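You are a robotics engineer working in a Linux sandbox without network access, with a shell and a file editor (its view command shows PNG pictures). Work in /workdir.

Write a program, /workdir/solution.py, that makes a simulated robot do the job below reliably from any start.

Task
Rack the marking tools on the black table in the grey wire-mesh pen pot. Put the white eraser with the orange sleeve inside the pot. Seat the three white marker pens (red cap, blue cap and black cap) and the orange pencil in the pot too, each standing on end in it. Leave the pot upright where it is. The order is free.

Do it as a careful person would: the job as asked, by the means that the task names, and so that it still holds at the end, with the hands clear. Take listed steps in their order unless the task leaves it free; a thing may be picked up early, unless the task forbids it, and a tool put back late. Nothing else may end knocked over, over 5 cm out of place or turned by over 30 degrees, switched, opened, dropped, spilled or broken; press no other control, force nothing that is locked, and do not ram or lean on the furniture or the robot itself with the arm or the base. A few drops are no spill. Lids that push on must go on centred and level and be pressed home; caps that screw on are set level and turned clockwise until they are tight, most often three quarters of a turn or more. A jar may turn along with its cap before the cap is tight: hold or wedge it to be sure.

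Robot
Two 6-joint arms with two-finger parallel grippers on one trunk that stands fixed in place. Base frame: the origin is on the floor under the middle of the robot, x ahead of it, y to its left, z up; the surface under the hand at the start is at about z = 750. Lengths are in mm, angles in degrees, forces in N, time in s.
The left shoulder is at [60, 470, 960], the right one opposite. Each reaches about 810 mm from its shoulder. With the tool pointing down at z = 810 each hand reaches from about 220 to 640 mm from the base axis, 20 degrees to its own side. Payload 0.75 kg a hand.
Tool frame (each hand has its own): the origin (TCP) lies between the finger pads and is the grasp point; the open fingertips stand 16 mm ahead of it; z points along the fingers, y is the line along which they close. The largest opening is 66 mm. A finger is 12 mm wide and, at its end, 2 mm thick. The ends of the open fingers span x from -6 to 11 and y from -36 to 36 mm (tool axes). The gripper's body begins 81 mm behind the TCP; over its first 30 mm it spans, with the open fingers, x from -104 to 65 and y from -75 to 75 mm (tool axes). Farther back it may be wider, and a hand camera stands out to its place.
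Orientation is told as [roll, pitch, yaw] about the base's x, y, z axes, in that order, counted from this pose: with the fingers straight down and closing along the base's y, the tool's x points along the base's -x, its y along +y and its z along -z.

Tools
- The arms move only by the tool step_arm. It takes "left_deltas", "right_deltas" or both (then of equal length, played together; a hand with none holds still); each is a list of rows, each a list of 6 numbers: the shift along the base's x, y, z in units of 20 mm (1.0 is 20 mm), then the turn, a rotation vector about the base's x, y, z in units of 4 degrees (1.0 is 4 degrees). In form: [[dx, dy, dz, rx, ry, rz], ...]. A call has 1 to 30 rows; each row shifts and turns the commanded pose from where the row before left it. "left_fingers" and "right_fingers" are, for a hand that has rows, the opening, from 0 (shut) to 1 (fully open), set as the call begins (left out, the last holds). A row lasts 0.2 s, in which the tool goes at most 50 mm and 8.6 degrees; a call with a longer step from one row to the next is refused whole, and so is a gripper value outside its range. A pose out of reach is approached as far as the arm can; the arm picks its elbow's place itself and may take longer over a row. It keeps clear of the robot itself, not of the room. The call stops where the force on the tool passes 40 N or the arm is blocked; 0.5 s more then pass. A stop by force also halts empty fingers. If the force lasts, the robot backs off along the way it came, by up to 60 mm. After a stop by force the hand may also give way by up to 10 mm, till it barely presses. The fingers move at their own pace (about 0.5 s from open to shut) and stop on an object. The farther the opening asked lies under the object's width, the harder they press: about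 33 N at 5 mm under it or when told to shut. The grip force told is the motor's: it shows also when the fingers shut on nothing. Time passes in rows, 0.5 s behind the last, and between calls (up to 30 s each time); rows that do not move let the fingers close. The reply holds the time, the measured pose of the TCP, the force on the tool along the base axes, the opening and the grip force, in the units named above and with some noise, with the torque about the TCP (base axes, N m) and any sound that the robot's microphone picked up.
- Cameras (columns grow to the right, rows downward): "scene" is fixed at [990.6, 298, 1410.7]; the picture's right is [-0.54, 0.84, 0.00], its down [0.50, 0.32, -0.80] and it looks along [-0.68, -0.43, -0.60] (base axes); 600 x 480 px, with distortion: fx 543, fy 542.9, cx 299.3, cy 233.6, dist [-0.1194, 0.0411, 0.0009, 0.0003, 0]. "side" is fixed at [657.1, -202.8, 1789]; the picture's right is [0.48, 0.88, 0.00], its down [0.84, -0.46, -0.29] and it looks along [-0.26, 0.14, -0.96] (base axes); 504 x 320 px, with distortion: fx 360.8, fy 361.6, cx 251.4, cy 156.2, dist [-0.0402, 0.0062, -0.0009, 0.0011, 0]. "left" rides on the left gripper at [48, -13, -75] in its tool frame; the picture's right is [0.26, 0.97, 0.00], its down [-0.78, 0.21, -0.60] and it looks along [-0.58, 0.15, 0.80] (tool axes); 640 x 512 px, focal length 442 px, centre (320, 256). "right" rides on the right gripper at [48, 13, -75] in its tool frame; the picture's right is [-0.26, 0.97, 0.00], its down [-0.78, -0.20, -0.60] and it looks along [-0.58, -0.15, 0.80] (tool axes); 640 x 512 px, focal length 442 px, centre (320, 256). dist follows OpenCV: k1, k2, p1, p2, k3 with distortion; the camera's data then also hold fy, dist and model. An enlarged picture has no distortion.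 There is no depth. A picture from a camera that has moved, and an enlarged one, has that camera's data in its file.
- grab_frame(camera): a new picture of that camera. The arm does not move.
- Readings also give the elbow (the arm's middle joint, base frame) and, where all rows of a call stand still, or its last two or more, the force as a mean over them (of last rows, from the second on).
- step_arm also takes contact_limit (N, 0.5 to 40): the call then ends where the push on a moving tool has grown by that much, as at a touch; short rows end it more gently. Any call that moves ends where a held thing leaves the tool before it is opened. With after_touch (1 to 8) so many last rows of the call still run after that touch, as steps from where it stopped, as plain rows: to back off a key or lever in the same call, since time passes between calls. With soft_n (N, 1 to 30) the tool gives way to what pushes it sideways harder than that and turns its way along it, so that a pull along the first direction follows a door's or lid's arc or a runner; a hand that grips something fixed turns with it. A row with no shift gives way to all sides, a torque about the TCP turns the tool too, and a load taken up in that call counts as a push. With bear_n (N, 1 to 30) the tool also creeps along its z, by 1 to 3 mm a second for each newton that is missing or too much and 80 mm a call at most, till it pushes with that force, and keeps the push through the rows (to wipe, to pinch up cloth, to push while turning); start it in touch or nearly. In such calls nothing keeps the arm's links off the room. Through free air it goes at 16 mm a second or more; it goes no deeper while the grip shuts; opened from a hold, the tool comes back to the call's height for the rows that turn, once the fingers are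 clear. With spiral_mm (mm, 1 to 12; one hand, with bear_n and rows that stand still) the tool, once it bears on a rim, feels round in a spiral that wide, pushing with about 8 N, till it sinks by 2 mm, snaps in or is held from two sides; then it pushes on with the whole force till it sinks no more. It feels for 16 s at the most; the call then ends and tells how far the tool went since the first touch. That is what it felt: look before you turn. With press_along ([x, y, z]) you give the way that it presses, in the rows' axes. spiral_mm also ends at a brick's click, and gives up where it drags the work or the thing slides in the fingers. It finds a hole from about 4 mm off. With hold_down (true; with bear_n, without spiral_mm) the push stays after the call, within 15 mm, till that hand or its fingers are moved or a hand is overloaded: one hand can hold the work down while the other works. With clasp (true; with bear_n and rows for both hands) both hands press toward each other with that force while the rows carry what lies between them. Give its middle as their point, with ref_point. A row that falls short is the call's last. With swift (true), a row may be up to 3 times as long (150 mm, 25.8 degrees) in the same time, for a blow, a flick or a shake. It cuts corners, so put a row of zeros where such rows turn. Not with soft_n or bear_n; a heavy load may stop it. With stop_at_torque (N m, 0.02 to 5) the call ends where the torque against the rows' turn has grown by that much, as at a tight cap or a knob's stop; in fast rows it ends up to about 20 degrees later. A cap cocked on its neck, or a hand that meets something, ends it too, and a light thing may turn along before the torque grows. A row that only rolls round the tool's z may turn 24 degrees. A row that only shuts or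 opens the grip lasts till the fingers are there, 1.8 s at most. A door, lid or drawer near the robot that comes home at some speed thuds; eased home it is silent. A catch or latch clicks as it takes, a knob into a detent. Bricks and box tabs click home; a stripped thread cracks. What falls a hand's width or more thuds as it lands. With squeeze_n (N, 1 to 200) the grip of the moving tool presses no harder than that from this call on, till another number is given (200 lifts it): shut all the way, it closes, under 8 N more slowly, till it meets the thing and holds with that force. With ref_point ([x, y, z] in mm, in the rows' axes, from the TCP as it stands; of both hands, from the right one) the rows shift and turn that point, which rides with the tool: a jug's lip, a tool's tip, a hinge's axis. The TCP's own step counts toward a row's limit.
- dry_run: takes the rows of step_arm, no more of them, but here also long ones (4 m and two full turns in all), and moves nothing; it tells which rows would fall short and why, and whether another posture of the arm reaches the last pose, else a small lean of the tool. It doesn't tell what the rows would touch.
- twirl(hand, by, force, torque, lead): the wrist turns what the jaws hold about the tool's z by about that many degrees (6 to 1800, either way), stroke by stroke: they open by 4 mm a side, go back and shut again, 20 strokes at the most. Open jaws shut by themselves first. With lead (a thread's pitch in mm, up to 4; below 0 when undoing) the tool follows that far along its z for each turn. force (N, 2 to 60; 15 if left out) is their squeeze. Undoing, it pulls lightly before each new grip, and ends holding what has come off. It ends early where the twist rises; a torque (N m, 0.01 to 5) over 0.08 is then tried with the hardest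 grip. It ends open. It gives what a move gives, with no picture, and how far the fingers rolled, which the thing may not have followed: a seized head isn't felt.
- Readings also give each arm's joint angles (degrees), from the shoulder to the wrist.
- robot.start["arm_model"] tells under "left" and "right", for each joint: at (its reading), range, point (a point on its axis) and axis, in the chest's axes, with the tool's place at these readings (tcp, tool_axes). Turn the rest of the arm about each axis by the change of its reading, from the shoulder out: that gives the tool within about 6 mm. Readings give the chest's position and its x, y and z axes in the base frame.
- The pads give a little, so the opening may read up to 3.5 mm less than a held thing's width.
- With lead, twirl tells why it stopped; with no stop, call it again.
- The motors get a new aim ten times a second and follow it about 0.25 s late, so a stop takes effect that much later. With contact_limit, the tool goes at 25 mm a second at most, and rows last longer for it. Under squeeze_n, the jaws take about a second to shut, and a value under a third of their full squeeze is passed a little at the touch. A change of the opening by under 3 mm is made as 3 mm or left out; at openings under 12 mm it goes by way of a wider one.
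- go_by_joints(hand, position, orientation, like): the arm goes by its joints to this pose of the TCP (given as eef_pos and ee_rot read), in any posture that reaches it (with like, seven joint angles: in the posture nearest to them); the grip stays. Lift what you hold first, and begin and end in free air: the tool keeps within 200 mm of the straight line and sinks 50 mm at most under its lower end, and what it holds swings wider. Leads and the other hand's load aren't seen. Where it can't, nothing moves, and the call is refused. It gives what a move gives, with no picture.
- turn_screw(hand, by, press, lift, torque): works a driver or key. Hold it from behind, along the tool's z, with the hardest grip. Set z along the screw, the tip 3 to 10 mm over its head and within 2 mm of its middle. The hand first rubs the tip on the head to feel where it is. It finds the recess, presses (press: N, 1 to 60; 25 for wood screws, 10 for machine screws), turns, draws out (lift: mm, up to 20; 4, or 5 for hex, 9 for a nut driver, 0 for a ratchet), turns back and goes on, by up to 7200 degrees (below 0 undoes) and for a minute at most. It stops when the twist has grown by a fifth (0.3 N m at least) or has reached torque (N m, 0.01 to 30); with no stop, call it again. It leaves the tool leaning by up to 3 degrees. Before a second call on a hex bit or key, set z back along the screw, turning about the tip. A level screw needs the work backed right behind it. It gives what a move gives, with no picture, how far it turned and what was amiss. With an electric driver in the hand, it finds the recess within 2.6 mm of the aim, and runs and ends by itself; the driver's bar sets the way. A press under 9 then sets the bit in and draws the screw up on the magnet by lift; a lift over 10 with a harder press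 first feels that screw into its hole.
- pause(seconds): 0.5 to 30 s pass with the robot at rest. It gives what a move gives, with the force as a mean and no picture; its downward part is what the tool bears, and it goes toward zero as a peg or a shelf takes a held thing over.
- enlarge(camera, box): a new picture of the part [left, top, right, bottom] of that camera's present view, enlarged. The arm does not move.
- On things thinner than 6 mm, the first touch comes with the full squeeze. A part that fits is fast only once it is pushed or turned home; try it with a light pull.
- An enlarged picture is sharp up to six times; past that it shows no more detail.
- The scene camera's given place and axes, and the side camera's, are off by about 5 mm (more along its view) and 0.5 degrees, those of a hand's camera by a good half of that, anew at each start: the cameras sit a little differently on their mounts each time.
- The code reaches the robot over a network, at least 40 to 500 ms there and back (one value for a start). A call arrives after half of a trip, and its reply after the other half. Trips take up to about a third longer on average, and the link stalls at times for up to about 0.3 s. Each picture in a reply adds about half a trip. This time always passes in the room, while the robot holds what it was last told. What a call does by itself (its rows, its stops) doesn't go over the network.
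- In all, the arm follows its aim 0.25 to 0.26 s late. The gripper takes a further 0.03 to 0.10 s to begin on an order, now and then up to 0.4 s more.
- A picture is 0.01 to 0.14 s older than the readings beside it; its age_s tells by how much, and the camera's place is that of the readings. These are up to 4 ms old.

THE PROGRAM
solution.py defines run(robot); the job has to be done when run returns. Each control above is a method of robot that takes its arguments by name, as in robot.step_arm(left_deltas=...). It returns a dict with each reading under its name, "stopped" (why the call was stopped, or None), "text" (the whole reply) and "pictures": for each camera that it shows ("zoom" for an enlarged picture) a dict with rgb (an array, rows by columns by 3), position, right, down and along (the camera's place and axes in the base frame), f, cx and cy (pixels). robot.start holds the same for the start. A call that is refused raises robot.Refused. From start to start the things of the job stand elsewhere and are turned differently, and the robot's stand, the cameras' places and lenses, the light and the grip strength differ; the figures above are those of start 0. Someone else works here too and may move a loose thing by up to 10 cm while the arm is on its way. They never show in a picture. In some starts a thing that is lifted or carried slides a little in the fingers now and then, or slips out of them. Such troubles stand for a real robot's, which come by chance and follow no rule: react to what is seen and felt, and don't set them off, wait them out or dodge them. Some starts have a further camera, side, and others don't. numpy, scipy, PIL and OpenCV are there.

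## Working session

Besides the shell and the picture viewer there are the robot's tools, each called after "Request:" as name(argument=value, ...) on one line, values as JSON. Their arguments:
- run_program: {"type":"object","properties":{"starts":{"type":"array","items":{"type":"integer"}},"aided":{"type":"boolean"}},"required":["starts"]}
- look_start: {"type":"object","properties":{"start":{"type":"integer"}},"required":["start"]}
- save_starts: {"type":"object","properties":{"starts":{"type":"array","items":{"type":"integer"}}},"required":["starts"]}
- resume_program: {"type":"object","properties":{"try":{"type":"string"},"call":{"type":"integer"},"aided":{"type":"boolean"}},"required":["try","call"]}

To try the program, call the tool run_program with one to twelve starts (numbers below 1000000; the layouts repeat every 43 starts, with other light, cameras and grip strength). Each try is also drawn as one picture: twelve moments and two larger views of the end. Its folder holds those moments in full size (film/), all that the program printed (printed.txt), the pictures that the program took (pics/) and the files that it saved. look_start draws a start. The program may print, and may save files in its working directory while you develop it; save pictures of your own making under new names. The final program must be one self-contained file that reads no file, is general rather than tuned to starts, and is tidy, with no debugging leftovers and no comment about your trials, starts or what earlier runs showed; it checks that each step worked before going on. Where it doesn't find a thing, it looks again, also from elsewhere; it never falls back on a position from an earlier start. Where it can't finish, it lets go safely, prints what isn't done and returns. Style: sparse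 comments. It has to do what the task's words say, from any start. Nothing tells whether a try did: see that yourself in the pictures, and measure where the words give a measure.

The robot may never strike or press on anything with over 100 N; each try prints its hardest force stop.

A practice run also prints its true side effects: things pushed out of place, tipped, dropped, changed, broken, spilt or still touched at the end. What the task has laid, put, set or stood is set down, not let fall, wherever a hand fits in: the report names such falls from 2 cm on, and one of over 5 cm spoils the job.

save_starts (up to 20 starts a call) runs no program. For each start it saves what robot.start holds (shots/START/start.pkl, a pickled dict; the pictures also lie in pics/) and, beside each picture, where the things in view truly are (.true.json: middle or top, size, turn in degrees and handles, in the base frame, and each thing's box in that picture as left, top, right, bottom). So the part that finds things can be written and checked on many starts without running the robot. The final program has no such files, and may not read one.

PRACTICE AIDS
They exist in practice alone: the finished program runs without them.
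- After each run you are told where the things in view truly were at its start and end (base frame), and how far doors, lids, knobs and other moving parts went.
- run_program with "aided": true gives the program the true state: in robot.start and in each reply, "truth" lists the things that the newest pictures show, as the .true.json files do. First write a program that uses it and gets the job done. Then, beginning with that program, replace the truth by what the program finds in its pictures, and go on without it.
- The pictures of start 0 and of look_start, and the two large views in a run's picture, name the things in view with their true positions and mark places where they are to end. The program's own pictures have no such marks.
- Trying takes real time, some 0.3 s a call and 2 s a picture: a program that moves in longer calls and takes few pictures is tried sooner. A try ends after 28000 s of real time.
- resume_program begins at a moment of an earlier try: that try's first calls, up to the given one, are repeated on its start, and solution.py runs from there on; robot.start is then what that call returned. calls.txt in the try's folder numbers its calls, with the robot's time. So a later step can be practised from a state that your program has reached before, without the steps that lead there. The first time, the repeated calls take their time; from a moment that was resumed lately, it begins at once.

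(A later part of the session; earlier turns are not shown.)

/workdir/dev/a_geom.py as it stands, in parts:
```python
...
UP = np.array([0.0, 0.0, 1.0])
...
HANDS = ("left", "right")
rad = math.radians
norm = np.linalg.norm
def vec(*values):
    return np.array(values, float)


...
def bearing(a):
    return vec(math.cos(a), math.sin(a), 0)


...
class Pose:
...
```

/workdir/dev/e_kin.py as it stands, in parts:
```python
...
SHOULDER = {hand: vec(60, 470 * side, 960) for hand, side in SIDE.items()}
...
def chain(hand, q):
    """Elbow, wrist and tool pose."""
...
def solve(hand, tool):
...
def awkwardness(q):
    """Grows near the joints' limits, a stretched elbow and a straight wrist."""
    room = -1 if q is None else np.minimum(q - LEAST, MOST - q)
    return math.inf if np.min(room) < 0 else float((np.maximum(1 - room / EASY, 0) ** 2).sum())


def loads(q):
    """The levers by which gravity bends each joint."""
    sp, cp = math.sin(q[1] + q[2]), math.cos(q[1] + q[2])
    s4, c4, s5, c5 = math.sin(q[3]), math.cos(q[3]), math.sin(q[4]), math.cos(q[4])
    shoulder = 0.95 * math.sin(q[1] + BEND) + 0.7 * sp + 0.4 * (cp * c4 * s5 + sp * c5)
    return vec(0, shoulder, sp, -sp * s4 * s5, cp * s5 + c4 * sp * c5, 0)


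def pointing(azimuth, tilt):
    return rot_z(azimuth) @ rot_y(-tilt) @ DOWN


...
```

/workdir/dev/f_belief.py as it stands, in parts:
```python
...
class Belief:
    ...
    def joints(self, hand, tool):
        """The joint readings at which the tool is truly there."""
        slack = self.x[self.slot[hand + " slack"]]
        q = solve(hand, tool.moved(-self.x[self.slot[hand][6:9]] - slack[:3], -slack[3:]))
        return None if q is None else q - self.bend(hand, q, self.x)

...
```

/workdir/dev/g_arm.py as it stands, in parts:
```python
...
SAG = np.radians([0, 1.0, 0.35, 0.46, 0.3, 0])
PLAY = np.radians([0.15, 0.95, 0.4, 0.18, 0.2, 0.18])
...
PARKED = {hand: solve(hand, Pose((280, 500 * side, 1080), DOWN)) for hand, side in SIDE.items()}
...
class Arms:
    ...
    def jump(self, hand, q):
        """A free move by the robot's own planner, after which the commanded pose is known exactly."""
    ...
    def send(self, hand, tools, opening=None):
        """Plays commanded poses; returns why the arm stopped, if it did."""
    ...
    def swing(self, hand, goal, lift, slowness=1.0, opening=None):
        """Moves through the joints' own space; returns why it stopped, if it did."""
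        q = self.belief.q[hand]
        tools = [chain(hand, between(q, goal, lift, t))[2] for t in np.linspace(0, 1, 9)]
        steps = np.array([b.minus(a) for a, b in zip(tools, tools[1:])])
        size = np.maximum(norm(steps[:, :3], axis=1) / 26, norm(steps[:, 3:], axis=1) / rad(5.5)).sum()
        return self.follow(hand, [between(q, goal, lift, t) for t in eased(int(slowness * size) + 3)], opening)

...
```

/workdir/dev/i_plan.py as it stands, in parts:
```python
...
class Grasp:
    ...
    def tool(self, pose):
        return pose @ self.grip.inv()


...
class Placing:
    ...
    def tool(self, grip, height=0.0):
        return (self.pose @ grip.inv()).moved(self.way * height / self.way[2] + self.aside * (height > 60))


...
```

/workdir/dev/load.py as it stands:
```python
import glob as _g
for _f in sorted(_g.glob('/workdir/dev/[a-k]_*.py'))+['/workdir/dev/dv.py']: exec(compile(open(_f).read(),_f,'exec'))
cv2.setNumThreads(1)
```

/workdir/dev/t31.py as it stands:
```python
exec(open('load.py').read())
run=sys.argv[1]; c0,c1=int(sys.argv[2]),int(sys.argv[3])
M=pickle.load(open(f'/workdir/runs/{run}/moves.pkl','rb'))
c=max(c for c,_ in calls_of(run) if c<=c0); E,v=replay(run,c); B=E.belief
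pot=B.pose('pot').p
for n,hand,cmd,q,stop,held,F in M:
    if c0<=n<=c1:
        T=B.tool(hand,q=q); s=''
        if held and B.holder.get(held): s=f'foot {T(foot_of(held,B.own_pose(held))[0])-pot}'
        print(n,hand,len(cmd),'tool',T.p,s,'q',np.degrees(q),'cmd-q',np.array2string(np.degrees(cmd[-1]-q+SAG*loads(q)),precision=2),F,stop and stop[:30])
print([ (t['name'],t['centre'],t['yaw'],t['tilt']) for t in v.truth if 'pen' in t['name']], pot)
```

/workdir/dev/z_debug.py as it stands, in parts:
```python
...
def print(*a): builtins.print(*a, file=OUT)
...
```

```bash
cd /workdir/dev && grep -n -E "TRUE pen pot|lower pot|grip " ../runs/013_start14/dbg.txt | cut -c1-150; awk '/^lower pot/{c++} c==1' ../runs/013_start22/dbg.txt | cut -c1-210 | head -40; python3 t31.py 013_start22 76 95 | cut -c1-190
```

```text
33:[33] grip 0 -> 20.7 tool [ 430.5 -123.7  770.2] lowest 752.9
51:[47] grip 27 -> 27.0 tool [453.4 -91.4 770. ] lowest 752.7
80:[82] grip 0 -> 21.0 tool [421.8 -79.  770. ] lowest 752.7
97:[101] grip 27 -> 26.7 tool [544.6 162.4 810.3] lowest 797.0
112:[115] grip 0 -> 10.5 tool [540.  149.7 820.1] lowest 802.5
124:lower pot cost 2.0 foot [  8.5 -10.6   3.3] top [  8.5 -10.6  65.3] az -48
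133:[142] grip 18 -> 17.4 tool [514.1  23.4 824.5] lowest 806.8
143:   TRUE pen pot [495.0, 36.0, 799.0] yaw -52.0 tilt 0 [750.0, 848.0]
155:[167] grip 0 -> 18.6 tool [616.5 116.8 775.7] lowest 755.0
172:[184] grip 27 -> 27.0 tool [568.8 223.2 776.2] lowest 758.3
187:[202] grip 0 -> 19.2 tool [563.4 239.6 770. ] lowest 752.4
200:lower pot cost 0.1 foot [22.5  5.   0.4] top [ 22.5   5.  135.4] az -90
220:[236] grip 27 -> 27.0 tool [525.   49.2 883.2] lowest 869.9
231:   TRUE pen pot [495.0, 36.0, 799.0] yaw -52.0 tilt 0 [750.0, 848.0]
244:[257] grip 0 -> 15.6 tool [484.  241.2 769.6] lowest 752.2
259:lower pot cost 0.1 foot [-15.  -17.5   0.4] top [-15.  -17.5 135.4] az -75
282:[284] grip 28 -> 27.6 tool [485.5  27.  881.8] lowest 868.2
295:   TRUE pen pot [495.0, 36.0, 799.0] yaw -52.0 tilt 0 [750.0, 848.0]
310:[304] grip 0 -> 18.9 tool [ 382.7 -212.3  770. ] lowest 752.6
327:lower pot cost 0.3 foot [-12.5  10.    0.3] top [-12.5  10.  135.3] az 75
337:[328] grip 26 -> 25.8 tool [488.6  34.1 881.9] lowest 869.3
351:   TRUE pen pot [495.0, 36.0, 799.0] yaw -52.0 tilt 0 [750.0, 848.0]
382:[370] grip 0 -> 6.6 tool [397.7  29.  768.7] lowest 751.4
399:[386] grip 16 -> 15.9 tool [358.8  -6.  771.6] lowest 754.2
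416:[409] grip 0 -> 6.6 tool [369.5  44.4 768.5] lowest 751.8
465:lower pot cost 0.0 foot [ 5.  15.   0.3] top [  5.   32.8 127.1] az -103
492:[450] grip 15 -> 15.9 tool [514.1  78.3 865.8] lowest 853.3
507:   TRUE pen pot [495.0, 36.0, 799.0] yaw -52.0 tilt 0 [750.0, 848.0]
lower pot cost 2.6 foot [11.2 19.5  3.5] top [11.3 19.5 65.5] az 60
[79] go [434.  19. 939.] miss 1.2 off [ 0.7  0.  -0.1] w 10.5 F [-12.6, -15.3, -4.5]
[84] go [434.  20. 937.] miss 3.0 off [-0.6 -1.2 -4.1] w 10.5 F [12.5, 15.6, -0.3]
[85] t=189 right: era[-5.5  4.3 -0.5] az76 el90 (T yaw98 tilt90 z863) m0.66; pot[-6.1  3.9 -0.5] m0.48
[87] go [440.  30. 909.] miss 1.3 off [-0.1  0.8  0.4] w 10.5 F [-12.8, -15.9, -2.2]
[88] go [447.  43. 872.] miss 1.1 off [ 0.3 -0.5  1.3] w 10.5 F [-14.1, -20.2, -0.5]
[89] t=195 right: era[-5.9  4.4 -0.8] az171 el90 (T yaw-179 tilt90 z804) m0.61; pot[-6.2  3.8 -0.5] m0.38
[94] go [454.  54. 839.] miss 6.4 off [3.2 2.3 5.9] w 10.5 F [-17.3, -21.5, 1.5]
something is in the way of the eraser
!!!!! RECOVER 94
[97] go [432.  17. 947.] miss 4.5 off [-1.  -3.3 -4.6] w 10.5 F [14.3, 19.6, -0.3]
===== eraser
[98] pursue n=226 score 0.64 era[-6.4  4.  -0.2] az87 el89 (T yaw113 tilt91 z873) moved [-0.4 -0.7  0.5] 0deg ri:0.62/0.7 sc:0.66/0.9 si:0.63/0.7
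[98] t=210 right: era[-5.9  4.7 -0.9] az106 el89 (T yaw113 tilt91 z873) m0.68; pot[-6.3  3.9 -0.5] m0.56
[99] t=210 scene: bla[-4.9  2.7 -0. ] m0.71; era[-6.1  3.8 -0.2] az121 el90 (T yaw113 tilt91 z873) m0.66; pen[-6.1  3.6  0.6] m0.86; pot[-6.   3.7 -0.5] m0.52
lay black marker [ 416.4 -143.1  759.2]
[100] t=210 side: bla[-4.6  2.  -0. ] m0.52; era[-6.2  3.8 -0.2] az108 el89 (T yaw113 tilt91 z873) m0.63; pen[-6.   3.6  0.7] m0.95; pot[-6.2  3.7 -0.6] m0.54; red[-6.2  4.   0.1] m0.91
[101] travel right [ 53.  39.  56.   0.  60. -11.] err 0.9
[102] pursue n=271 score 0.61 era[-5.4  3.9 -0.2] az-106 el90 (T yaw-131 tilt90 z885) moved [ 0.2  0.3 -0.3] 0deg ri:0.67/0.7 sc:0.58/0.9 si:0.58/0.8
[102] t=215 right: era[-5.2  4.2 -0.7] az-109 el90 (T yaw-131 tilt90 z885) m0.68; pot[-6.2  3.5 -0.6] m0.57
[103] t=215 scene: bla[-4.8  3.8 -0.1] m0.69; era[-5.4  3.8 -0.3] az-113 el89 (T yaw-131 tilt90 z885) m0.58; pen[-5.9  3.6  0.7] m0.85; pot[-6.1  3.6 -0.6] m0.53
[104] t=215 side: bla[-4.9  3.6 -0.1] m0.40; era[-5.4  3.8 -0.3] az-113 el89 (T yaw-131 tilt90 z885) m0.58; pen[-5.9  3.6  0.7] m0.95; pot[-6.1  3.5 -0.6] m0.54; red[-6.1  3.9  0.1] m0.91
76 right 3 tool [434.4  22.2 938.7] foot [-10.3 -15.2 119.1] q [ 52.8  39.7  56.3   0.1  58.1 -11.3] cmd-q [ 0.13  1.67 -1.61  0.06  0.73  0.36] [-13.4, -19.1, -1.9] None
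77 right 2 tool [435.4  21.3 940.8] foot [ -9.5 -16.3 121.2] q [ 52.7  39.8  55.7   0.2  58.8 -11.5] cmd-q [-0.01 -0.24 -1.04 -0.4   0.92  0.18] [7.0, 8.5, -2.6] None
78 right 3 tool [430.7  15.8 932.9] foot [-14.9 -23.9 113.1] q [ 52.9  39.5  57.3  -0.5  59.2 -11.2] cmd-q [ 0.04 -0.82 -0.66  0.17  0.68  0.01] [17.1, 20.4, 0.2] None
79 right 5 tool [433.9  19.8 938.6] foot [-10.9 -18.1 118.9] q [ 52.8  39.4  56.7  -0.1  58.3 -11.2] cmd-q [-0.14  1.15 -1.13  0.3   0.49 -0.34] [-12.6, -15.3, -4.5] None
80 right 2 tool [433.2  22.1 941.1] foot [-11.8 -15.4 121.5] q [ 52.8  39.6  56.    0.4  58.8 -11.5] cmd-q [ 0.13  1.43 -0.92 -0.05  0.56 -0.12] [-14.8, -18.6, -3.7] None
81 right 3 tool [432.   17.6 932.3] foot [-13.8 -21.3 112.5] q [ 52.7  39.8  57.    0.1  58.8 -11.5] cmd-q [-0.07  1.54 -0.51 -0.3   0.58  0.3 ] [2.0, 3.1, 4.5] None
82 right 4 tool [432.1  17.6 930.9] foot [-13.5 -21.6 111.1] q [ 52.8  39.9  56.9  -0.3  58.9 -11.3] cmd-q [ 0.13  1.46 -1.29 -0.01  0.51  0.22] [-13.8, -18.0, -4.3] None
83 right 5 tool [435.1  22.4 938.6] foot [ -9.6 -15.1 119. ] q [ 52.8  39.9  55.9   0.   58.4 -11.3] cmd-q [-0.17  0.15 -1.02  0.2   0.29 -0.26] [-7.3, -8.7, -6.9] None
84 right 3 tool [433.1  19.2 932.6] foot [-12.3 -19.2 112.8] q [ 52.8  39.9  56.9   0.1  58.3 -11.3] cmd-q [-0.13 -0.24 -0.38  0.16  0.8  -0.35] [12.5, 15.6, -0.3] None
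86 right 5 tool [438.3  30.8 912.4] foot [-6.6 -7.1 92.7] q [ 53.1  43.4  54.5   0.   56.7 -11.5] cmd-q [ 0.04  1.37 -0.83  0.36 -0.04 -0.15] [-13.4, -19.0, -1.2] None
87 right 2 tool [438.9  31.  909.3] foot [-6.5 -6.9 89.6] q [ 52.9  43.8  54.3   0.5  56.7 -11.6] cmd-q [-0.1   1.36 -0.8  -0.01  0.36  0.49] [-12.8, -15.9, -2.2] None
88 right 7 tool [446.8  42.5 873.1] foot [ 1.9  4.5 53.4] q [ 53.2  49.3  51.1  -0.   54.2 -11.2] cmd-q [ 0.17  1.67 -1.33 -0.04  0.37  0.4 ] [-14.1, -20.2, -0.5] None
90 right 6 tool [453.3  57.5 840.6] foot [ 8.6 20.2 21. ] q [ 53.5  55.6  45.4   0.   53.1 -10.8] cmd-q [ 0.02  1.39 -0.75  0.21  0.2   0.18] [-17.0, -23.2, 0.0] None
91 right 2 tool [451.7  51.4 833.5] foot [ 5.9 12.9 13.7] q [ 53.2  55.4  46.7   0.3  53.2 -11.1] cmd-q [-0.02 -1.03 -0.33  0.03  0.42  0.06] [17.7, 25.5, -4.2] None
92 right 4 tool [451.5  52.7 837.2] foot [ 6.3 14.4 17.5] q [ 53.4  55.   46.9  -0.1  53.  -10.9] cmd-q [ 0.1  -0.71 -1.32  0.03  0.88  0.17] [15.1, 20.2, -5.0] None
93 right 3 tool [451.4  53.1 840.7] foot [ 6.1 14.8 21. ] q [ 53.4  54.9  46.4   0.   53.6 -10.8] cmd-q [-0.18  1.39 -1.73  0.24  0.69 -0.15] [-15.5, -19.0, -1.9] None
94 right 3 tool [455.8  56.4 844.7] foot [11.2 19.5 25.2] q [ 53.2  55.1  45.6   0.4  53.  -11.2] cmd-q [-0.01  1.61 -1.3  -0.06  0.31  0.1 ] [-17.3, -21.5, 1.5] None
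95 left 4 tool [ 280.3  500.1 1077. ]  q [  7.8 -25.3 111.5   0.   94.6   7.6] cmd-q [-0.01 -0.09  0.18 -0.01 -0.09  0.19] [0.8, -0.1, 0.1] None
[('pen pot', [455.0, 41.0, 799.0], -165.0, 0), ('marker pen', [589.0, 213.0, 759.0], -51.0, 0), ('marker pen', [295.0, 225.0, 759.0], 8.0, 0), ('marker pen', [421.0, -145.0, 759.0], -123.0, 
```

```bash
cd /workdir/dev && cat > t35.py <<'EOF'
exec(open('load.py').read())
np.set_printoptions(precision=2)
def data(run):
    M=pickle.load(open(f'/workdir/runs/{run}/moves.pkl','rb')); last={}; out={h:[] for h in HANDS}
    for n,h,cs,q,stop,held,F in M:
        if h in last and not stop and cs[-1] is not None and len(cs)>1 and last[h][1] is not None and all(c is not None for c in cs):
            q0,c0=last[h]; dq=q-q0
            path=np.array([c0]+cs); tail=path[-1]-path[max(len(path)-4,0)]
            s=np.sign(dq)*(np.abs(dq)>rad(.2))*(np.sign(tail)==np.sign(dq))
            z=chain(h,q)[2].p[2]
            if z>776: out[h].append((n,q,np.degrees(cs[-1]-q),s,np.degrees(dq)))
        last[h]=(q,cs[-1])
    return out
if __name__=='__main__':
  for j in range(6):
    print('joint',j)
    for run in sorted(os.listdir('/workdir/runs')):
        if not run.startswith('013'): continue
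        D=data(run)
        for h in HANDS:
            rows=[(loads(q)[j],l[j],s[j]) for n,q,l,s,dq in D[h] if s[j]]
            if len(rows)<40: continue
            L,y,s=np.array(rows).T
            now=y-(-np.degrees(SAG[j])*L+s*np.degrees(PLAY[j]))
            A=np.c_[L*0+1,-L,s,s*np.abs(L)] if j not in (0,5) else np.c_[L*0+1,s]
            k=np.linalg.lstsq(A,y,rcond=None)[0]
            print('  ',run,h[0],len(y),'now rms %.2f'%np.sqrt((now**2).mean()),'fit',k,'rms %.2f'%(y-A@k).std(),'L %.2f+-%.2f'%(L.mean(),L.std()))
EOF
python3 t35.py
```

```text
joint 0
   013_start1 l 46 now rms 0.20 fit [0.13 0.12] rms 0.16 L 0.00+-0.00
   013_start10 r 48 now rms 0.20 fit [-0.14  0.11] rms 0.12 L 0.00+-0.00
   013_start14 l 65 now rms 0.13 fit [0.05 0.09] rms 0.10 L 0.00+-0.00
   013_start16 r 59 now rms 0.24 fit [0.09 0.18] rms 0.22 L 0.00+-0.00
   013_start17 l 59 now rms 0.13 fit [-0.03  0.14] rms 0.13 L 0.00+-0.00
   013_start18 l 53 now rms 0.13 fit [-0.06  0.12] rms 0.12 L 0.00+-0.00
   013_start19 r 47 now rms 0.15 fit [-0.04  0.12] rms 0.14 L 0.00+-0.00
   013_start20 l 57 now rms 0.14 fit [-0.08  0.09] rms 0.08 L 0.00+-0.00
   013_start21 r 74 now rms 0.16 fit [-0.11  0.14] rms 0.11 L 0.00+-0.00
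   013_start22 r 44 now rms 0.14 fit [0.06 0.07] rms 0.09 L 0.00+-0.00
joint 1
   013_start1 l 80 now rms 0.37 fit [-0.37  0.82  0.25  0.75] rms 0.17 L 1.31+-0.24
   013_start10 l 42 now rms 0.28 fit [-0.19  1.    0.32  0.53] rms 0.16 L 1.50+-0.33
   013_start10 r 80 now rms 0.31 fit [0.23 1.28 0.2  0.78] rms 0.24 L 1.07+-0.23
   013_start14 l 115 now rms 0.49 fit [-0.5   0.62 -0.07  0.96] rms 0.18 L 1.47+-0.19
   013_start16 r 94 now rms 0.33 fit [-0.24  0.96  0.35  0.56] rms 0.24 L 1.26+-0.27
   013_start17 l 96 now rms 0.38 fit [-0.15  0.97  0.3   0.61] rms 0.26 L 1.43+-0.33
   013_start18 l 91 now rms 0.22 fit [-0.28  0.86  0.39  0.5 ] rms 0.14 L 1.33+-0.26
   013_start19 r 86 now rms 0.30 fit [0.22 1.31 0.47 0.51] rms 0.20 L 1.25+-0.20
   013_start20 l 104 now rms 0.36 fit [-0.34  0.8  -0.09  0.88] rms 0.18 L 1.48+-0.24
   013_start21 r 110 now rms 0.51 fit [-0.38  0.58 -0.29  0.98] rms 0.26 L 1.42+-0.28
   013_start22 l 55 now rms 0.36 fit [0.1  1.2  0.15 0.7 ] rms 0.29 L 1.33+-0.24
   013_start22 r 81 now rms 0.40 fit [-0.4   0.57  0.35  0.51] rms 0.21 L 1.43+-0.24
joint 2
   013_start1 l 78 now rms 0.29 fit [0.83 1.29 0.31 0.17] rms 0.27 L 0.90+-0.10
   013_start1 r 44 now rms 0.48 fit [-0.57  0.12  0.16  0.32] rms 0.30 L 0.90+-0.10
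   013_start10 l 41 now rms 0.30 fit [-0.15  0.03  0.92 -0.66] rms 0.25 L 0.92+-0.10
   013_start10 r 78 now rms 0.29 fit [-0.33  0.01  0.24  0.21] rms 0.28 L 0.83+-0.14
   013_start14 l 117 now rms 0.57 fit [0.29 1.11 0.13 0.28] rms 0.37 L 0.93+-0.06
   013_start14 r 40 now rms 0.46 fit [0.72 0.79 0.32 0.04] rms 0.33 L 0.91+-0.09
   013_start16 r 84 now rms 0.48 fit [0.03 0.14 0.2  0.29] rms 0.42 L 0.89+-0.14
   013_start17 l 121 now rms 0.57 fit [-0.29 -0.12  0.39  0.01] rms 0.55 L 0.92+-0.10
   013_start18 l 88 now rms 0.24 fit [ 0.14  0.43  0.48 -0.12] rms 0.23 L 0.87+-0.15
   013_start19 r 80 now rms 0.38 fit [-0.12  0.21  0.68 -0.37] rms 0.37 L 0.89+-0.10
   013_start20 l 117 now rms 0.52 fit [ 1.18  2.01 -0.1   0.44] rms 0.33 L 0.94+-0.05
   013_start21 r 111 now rms 0.84 fit [ 0.51  1.62 -0.22  0.7 ] rms 0.50 L 0.90+-0.09
   013_start22 l 54 now rms 0.32 fit [-0.27 -0.05  0.7  -0.51] rms 0.27 L 0.89+-0.09
   013_start22 r 97 now rms 0.65 fit [0.79 1.78 0.06 0.31] rms 0.35 L 0.92+-0.09
joint 3
   013_start1 l 85 now rms 0.21 fit [-0.01  0.53  0.1   0.05] rms 0.20 L 0.12+-0.46
   013_start1 r 45 now rms 0.34 fit [0.18 0.38 0.03 0.19] rms 0.27 L 0.16+-0.37
   013_start10 l 46 now rms 0.33 fit [0.02 0.67 0.05 0.09] rms 0.32 L 0.34+-0.23
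   013_start10 r 84 now rms 0.33 fit [ 0.01  0.62  0.05 -0.  ] rms 0.31 L 0.01+-0.32
   013_start14 l 128 now rms 0.22 fit [-0.02  0.45  0.09  0.16] rms 0.21 L 0.29+-0.33
   013_start14 r 43 now rms 0.27 fit [-0.09  0.62  0.12  0.01] rms 0.25 L -0.06+-0.31
   013_start16 l 43 now rms 0.29 fit [-0.07  0.38  0.18 -0.16] rms 0.27 L 0.26+-0.42
   013_start16 r 82 now rms 0.30 fit [0.11 0.57 0.12 0.01] rms 0.28 L 0.15+-0.45
   013_start17 l 132 now rms 0.33 fit [-0.02  0.69 -0.02  0.34] rms 0.30 L 0.16+-0.40
   013_start18 l 88 now rms 0.27 fit [-0.04  0.59  0.07 -0.02] rms 0.25 L -0.06+-0.42
   013_start19 r 74 now rms 0.30 fit [ 0.01  0.4   0.18 -0.16] rms 0.29 L 0.15+-0.45
   013_start20 l 113 now rms 0.27 fit [-0.    0.24  0.07  0.15] rms 0.24 L 0.11+-0.51
   013_start21 r 116 now rms 0.42 fit [-0.01  0.16 -0.01  0.22] rms 0.38 L 0.02+-0.41
   013_start22 l 63 now rms 0.22 fit [ 0.01  0.57  0.03 -0.01] rms 0.16 L -0.10+-0.58
   013_start22 r 88 now rms 0.25 fit [-0.02  0.46  0.04  0.14] rms 0.23 L 0.17+-0.32
joint 4
   013_start1 l 83 now rms 0.23 fit [ 0.03  0.13  0.23 -0.23] rms 0.22 L -0.02+-0.22
   013_start1 r 45 now rms 0.23 fit [-0.01  0.28  0.01  0.42] rms 0.20 L 0.05+-0.28
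   013_start10 l 42 now rms 0.17 fit [-0.03  0.17  0.27 -0.39] rms 0.16 L 0.13+-0.24
   013_start10 r 95 now rms 0.24 fit [-0.02  0.15  0.17  0.05] rms 0.23 L -0.21+-0.34
   013_start14 l 131 now rms 0.31 fit [ 0.16 -0.02  0.17  0.03] rms 0.24 L 0.09+-0.21
   013_start14 r 44 now rms 0.26 fit [-0.03  0.49  0.16 -0.11] rms 0.24 L 0.12+-0.26
   013_start16 l 42 now rms 0.25 fit [0.04 0.35 0.03 0.17] rms 0.21 L 0.14+-0.32
   013_start16 r 103 now rms 0.36 fit [-0.1   0.37  0.09  0.1 ] rms 0.34 L -0.10+-0.28
   013_start17 l 128 now rms 0.38 fit [-0.14  0.18  0.23 -0.26] rms 0.36 L 0.15+-0.28
   013_start17 r 40 now rms 0.29 fit [ 0.03  0.59 -0.22  1.85] rms 0.23 L -0.13+-0.10
   013_start18 l 96 now rms 0.24 fit [-0.02  0.34  0.18  0.  ] rms 0.24 L -0.07+-0.31
   013_start19 r 95 now rms 0.26 fit [-0.04  0.44  0.24 -0.19] rms 0.25 L -0.10+-0.24
   013_start20 l 124 now rms 0.33 fit [ 0.21  0.28  0.31 -0.37] rms 0.24 L 0.08+-0.25
   013_start21 r 125 now rms 0.43 fit [ 0.21 -0.23  0.18 -0.03] rms 0.29 L 0.06+-0.36
   013_start22 l 59 now rms 0.26 fit [ 0.02 -0.02  0.17 -0.07] rms 0.24 L -0.10+-0.24
   013_start22 r 90 now rms 0.36 fit [ 0.11 -0.27  0.18 -0.18] rms 0.25 L 0.14+-0.26
joint 5
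   013_start1 l 88 now rms 0.26 fit [0.06 0.16] rms 0.25 L 0.00+-0.00
   013_start1 r 44 now rms 0.36 fit [-0.18  0.13] rms 0.31 L 0.00+-0.00
   013_start10 l 46 now rms 0.37 fit [0.03 0.1 ] rms 0.36 L 0.00+-0.00
   013_start10 r 78 now rms 0.34 fit [-0.1  0.1] rms 0.31 L 0.00+-0.00
   013_start14 l 130 now rms 0.26 fit [-0.06  0.14] rms 0.25 L 0.00+-0.00
   013_start14 r 41 now rms 0.37 fit [0.11 0.26] rms 0.35 L 0.00+-0.00
   013_start16 r 99 now rms 0.35 fit [0.03 0.15] rms 0.35 L 0.00+-0.00
   013_start17 l 133 now rms 0.48 fit [0.08 0.12] rms 0.47 L 0.00+-0.00
   013_start18 l 96 now rms 0.31 fit [-0.01  0.11] rms 0.30 L 0.00+-0.00
   013_start19 r 84 now rms 0.34 fit [-0.04  0.09] rms 0.32 L 0.00+-0.00
   013_start20 l 123 now rms 0.40 fit [-0.17  0.15] rms 0.36 L 0.00+-0.00
   013_start21 r 126 now rms 0.44 fit [-0.05  0.05] rms 0.42 L 0.00+-0.00
   013_start22 l 68 now rms 0.27 fit [-0.06  0.08] rms 0.24 L 0.00+-0.00
   013_start22 r 92 now rms 0.29 fit [0.09 0.13] rms 0.27 L 0.00+-0.00
```

```bash
cd /workdir/dev && cat > t36.py <<'EOF'
exec(open('t35.py').read().split("if __name__")[0])
runs=[r for r in sorted(os.listdir('/workdir/runs')) if r[:3] in('011','012','013')]
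D=[(run,h,d) for run in runs for h,d in data(run).items() if len(d)>20]
def feats(q,j,s):
    L=loads(q)[j]; st=max(0,1-(math.degrees(q[2])-39)/30)
    return [1,-L,s,s*abs(L),st**2]
for j in range(6):
    X=np.array([feats(q,j,s[j]) for _,_,d in D for n,q,l,s,dq in d if s[j]]); y=np.array([l[j] for _,_,d in D for n,q,l,s,dq in d if s[j]])
    k=np.linalg.lstsq(X,y,rcond=None)[0]
    now=y-(X[:,1]*math.degrees(SAG[j])+X[:,2]*math.degrees(PLAY[j]))
    line=f'joint {j} n {len(y)} now {np.sqrt((now**2).mean()):.2f} fit {k} rms {(y-X@k).std():.2f} |'
    for gain,scale in ((.2,1e9),(.2,60),(.35,60),(.5,60),(.5,25),(.7,25)):
        errs=[]
        for _,_,d in D:
            c=0; ql=None
            for n,q,l,s,dq in d:
                if ql is not None: c*=math.exp(-math.degrees(norm(q-ql))/scale)
                ql=q
                if s[j]:
                    e=l[j]-np.dot(feats(q,j,s[j]),k)-c; c+=gain*e
                    if np.abs(dq).max()<8: errs.append(e)
        line+=f' {np.std(errs):.2f}'
    small=[l[j]-np.dot(feats(q,j,s[j]),k) for _,_,d in D for n,q,l,s,dq in d if s[j] and np.abs(dq).max()<8]
    print(line,' small, no adaption %.2f'%np.std(small))
EOF
python3 t36.py
```

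```text
joint 0 n 2390 now 0.17 fit [-0.   -0.    0.14  0.   -0.01] rms 0.17 | 0.10 0.11 0.10 0.10 0.11 0.11  small, no adaption 0.15
joint 1 n 3967 now 0.37 fit [-0.18  0.92  0.36  0.59  0.04] rms 0.28 | 0.21 0.22 0.21 0.21 0.21 0.21  small, no adaption 0.27
joint 2 n 4072 now 0.48 fit [ 0.12  0.5   0.29  0.09 -0.22] rms 0.48 | 0.30 0.33 0.31 0.31 0.31 0.32  small, no adaption 0.45
joint 3 n 4144 now 0.33 fit [-0.03  0.43  0.08  0.08  0.19] rms 0.31 | 0.28 0.28 0.27 0.28 0.28 0.28  small, no adaption 0.32
joint 4 n 4428 now 0.33 fit [-0.02  0.13  0.16  0.06  0.04] rms 0.33 | 0.25 0.25 0.25 0.25 0.25 0.26  small, no adaption 0.29
joint 5 n 4369 now 0.38 fit [ 0.04  0.    0.15  0.   -0.26] rms 0.38 | 0.31 0.31 0.30 0.31 0.31 0.32  small, no adaption 0.37
```

```bash
cd /workdir/dev && cat build.sh && cat > x2.py <<'EOF'
def extra(job, spy, hook):
    A, B = job.arms, job.belief
    S1 = np.radians([0, 1.05, 0.38, 0.43, 0.13, 0]); P1 = np.radians([0.14, 0.36, 0.37, 0.14, 0.17, 0.15]); PL = np.radians([0, 0.59, 0, 0, 0, 0])
    old = A.follow
    def make(gain, keep):
        bias = {h: np.zeros(6) for h in HANDS}
        def follow(hand, path, opening=None):
            q0 = q = B.q[hand]; aim = solve(hand, A.command[hand])
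            lead = np.zeros(6) if aim is None else aim - q + S1 * loads(q) - bias[hand]
            tools = []
            for goal in path:
                step, q = goal - q, goal
                play = P1 + PL * np.abs(loads(q))
                inside = np.clip(lead, -play, play)
                excess = (lead - inside) * math.exp(-norm(step) / rad(25)) * ((lead - inside) * step > -1e-7) * (keep if not tools else 1)
                lead = np.clip(inside + 15 * step, -play, play) + excess
                tools.append(chain(hand, q - S1 * loads(q) + bias[hand] + lead)[2])
            r = A.send(hand, tools, opening)
            if not r:
                moved = B.q[hand] - q0
                err = q + lead - B.q[hand] - np.sign(moved) * play
                bias[hand] += gain * np.clip(err, -rad(.8), rad(.8)) * (moved * np.sign(step) > rad(.15))
            return r
        return follow
    variants = {'old': old, 'g.25 keep': make(.25, 1), 'g.25 none': make(.25, 0), 'g.45 none': make(.45, 0), 'g.35 half': make(.35, .5)}
    def runit():
        for h in HANDS: A.jump(h, PARKED[h])
        hand = 'left'; res = {}
        for name, f in variants.items():
            A.follow = f
            for r, a, tilt, az in ((350, -30, 40, 20), (480, -40, 45, -70), (560, -35, 20, -35), (600, -45, 25, -30), (640, -40, 50, -20)):
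                top = Pose(vec(*(SHOULDER[hand] + r * bearing(rad(a)))[:2], 1030), pointing(rad(az), rad(tilt)))
                q = B.joints(hand, top)
                if awkwardness(q) == math.inf: top = top.moved(-30 * UP); q = B.joints(hand, top)
                A.swing(hand, q, 0)
                for k, dz in enumerate((-20, -55, -90)):
                    goal = top.moved(vec(3 * k, -2 * k, dz)); misses = []
                    for it in range(4):
                        A.line(hand, goal, 8 / (1 + it)); misses.append(norm(B.tool(hand)(vec(0, 0, 40)) - goal(vec(0, 0, 40))))
                    res.setdefault(name, []).append(misses)
            m = np.array(res[name])
            builtins.print(name, 'rms', np.sqrt((m ** 2).mean(0)).round(2).tolist(), 'far', np.sqrt((m[6:] ** 2).mean(0)).round(2).tolist(), 'best', m.min(1).mean().round(2), m.min(1).max().round(2))
    job.run = runit
EOF
./build.sh x2.py
```

```text
#!/bin/bash
cd /workdir/dev; cat [a-k]_*.py > ../solution.py
if [ "$1" != final ]; then cat z_debug.py "$@" >> ../solution.py; fi
python3 -m py_compile ../solution.py && wc -l ../solution.py
2212 ../solution.py
```

Request:
run_program(starts=[14,22])

```text
start 14: the program ran to its end; ended at 527 s after 327 calls; force stops 0; side effects: none; picture: runs/014_start14/film.png
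truly, at the start (base frame, mm): eraser middle [420.0, -127.0, 756.0], turned -152.0 degrees; pen pot middle [500.0, 35.0, 799.0], turned -54.0 degrees; marker pen middle [601.0, 77.0, 759.0], turned 72.0 degrees; marker pen middle [441.0, 196.0, 759.0], turned -124.0 degrees; marker pen middle [417.0, -251.0, 759.0], turned 135.0 degrees; orange pencil middle [387.0, 31.0, 753.0], turned -130.0 degrees; white tailor's chalk middle [350.0, -146.0, 753.0], turned -90.0 degrees
truly, at the end (base frame, mm): eraser middle [420.0, -127.0, 756.0], turned -152.0 degrees; pen pot middle [500.0, 35.0, 799.0], turned -54.0 degrees; marker pen middle [601.0, 77.0, 759.0], turned 72.0 degrees; marker pen middle [441.0, 196.0, 759.0], turned -124.0 degrees; marker pen middle [417.0, -251.0, 759.0], turned 135.0 degrees; orange pencil middle [387.0, 31.0, 753.0], turned -130.0 degrees; white tailor's chalk middle [350.0, -146.0, 753.0], turned -90.0 degrees; small card sheet middle [757.0, -205.0, 750.0], its own corners [[625.0, -80.0, 750.0], [684.0, -371.0, 750.0], [890.0, -329.0, 751.0], [830.0, -38.0, 750.0]], 100% lying open
old rms [2.86, 1.95, 1.76, 1.59] far [3.58, 2.06, 1.98, 1.51] best 0.84 1.72
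g.25 keep rms [1.09, 1.77, 1.22, 1.99] far [1.23, 2.11, 1.14, 2.41] best 0.66 1.01
g.25 none rms [0.94, 1.49, 1.23, 0.89] far [1.0, 1.45, 1.39, 0.86] best 0.54 0.98
g.45 none rms [1.06, 1.81, 1.35, 1.27] far [1.1, 2.01, 1.43, 1.3] best 0.65 1.11
g.35 half rms [1.08, 1.82, 1.35, 1.49] far [1.25, 2.07, 1.15, 1.48] best 0.63 1.15
cpu 1 calls 327 pictures 0 attempts {'eraser': 0, 'pencil': 0, 'red ma

start 22: the program ran to its end; ended at 513 s after 327 calls; force stops 0; side effects: none; picture: runs/014_start22/film.png
truly, at the start (base frame, mm): eraser middle [537.0, -218.0, 756.0], turned 128.0 degrees; pen pot middle [455.0, 41.0, 799.0], turned -165.0 degrees; marker pen middle [589.0, 213.0, 759.0], turned -51.0 degrees; marker pen middle [295.0, 225.0, 759.0], turned 8.0 degrees; marker pen middle [421.0, -145.0, 759.0], turned -123.0 degrees; orange pencil middle [291.0, -14.0, 753.0], turned 55.0 degrees; white tailor's chalk middle [330.0, -150.0, 753.0], turned -90.0 degrees
truly, at the end (base frame, mm): eraser middle [537.0, -218.0, 756.0], turned 128.0 degrees; pen pot middle [455.0, 41.0, 799.0], turned -165.0 degrees; marker pen middle [589.0, 213.0, 759.0], turned -51.0 degrees; marker pen middle [295.0, 225.0, 759.0], turned 8.0 degrees; marker pen middle [421.0, -145.0, 759.0], turned -123.0 degrees; orange pencil middle [291.0, -14.0, 753.0], turned 55.0 degrees; small card sheet middle [707.0, -155.0, 750.0], its own corners [[575.0, -30.0, 750.0], [634.0, -321.0, 750.0], [840.0, -279.0, 751.0], [780.0, 12.0, 750.0]], 100% lying open; white tailor's chalk middle [330.0, -150.0, 753.0], turned -90.0 degrees; large card sheet middle [870.0, -146.0, 786.0], its own corners [[686.0, 2.0, 751.0], [711.0, -300.0, 755.0], [1086.0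, -279.0, 807.0], [1000.0, 19.0, 802.0]], 100% lying open; frayed cloth sliver middle [709.0, -282.0, 756.0], its own corners [[696.0, -269.0, 751.0], [716.0, -300.0, 762.0], [718.0, -294.0, 761.0], [705.0, -271.0, 753.0]], 100% lying open; curl of ravelled yarn middle [702.0, -303.0, 755.0], its own corners [[703.0, -291.0, 753.0], [689.0, -304.0, 751.0], [698.0, -314.0, 755.0], [720.0, -305.0, 760.0]], 100% lying open; narrow cloth offcut middle [665.0, -329.0, 751.0], its own corners [[595.0, -275.0, 751.0], [649.0, -378.0, 752.0], [732.0, -349.0, 750.0], [734.0, -295.0, 762.0]], 100% lying open
old rms [2.47, 2.47, 1.86, 1.93] far [3.05, 2.88, 2.16, 1.42] best 0.85 1.75
g.25 keep rms [1.1, 1.85, 1.91, 1.44] far [1.18, 2.3, 2.32, 1.54] best 0.72 1.36
g.25 none rms [1.23, 1.72, 1.61, 1.25] far [1.09, 1.95, 1.9, 1.36] best 0.59 1.35
g.45 none rms [1.51, 1.44, 1.53, 1.3] far [1.68, 1.49, 1.48, 1.49] best 0.69 1.36
g.35 half rms [1.76, 1.66, 1.45, 2.38] far [1.84, 1.87, 1.73, 2.72] best 0.71 1.25
cpu 1 calls 327 pictures 0 attempts {'eraser': 0, 'pencil': 0, 'red ma
```

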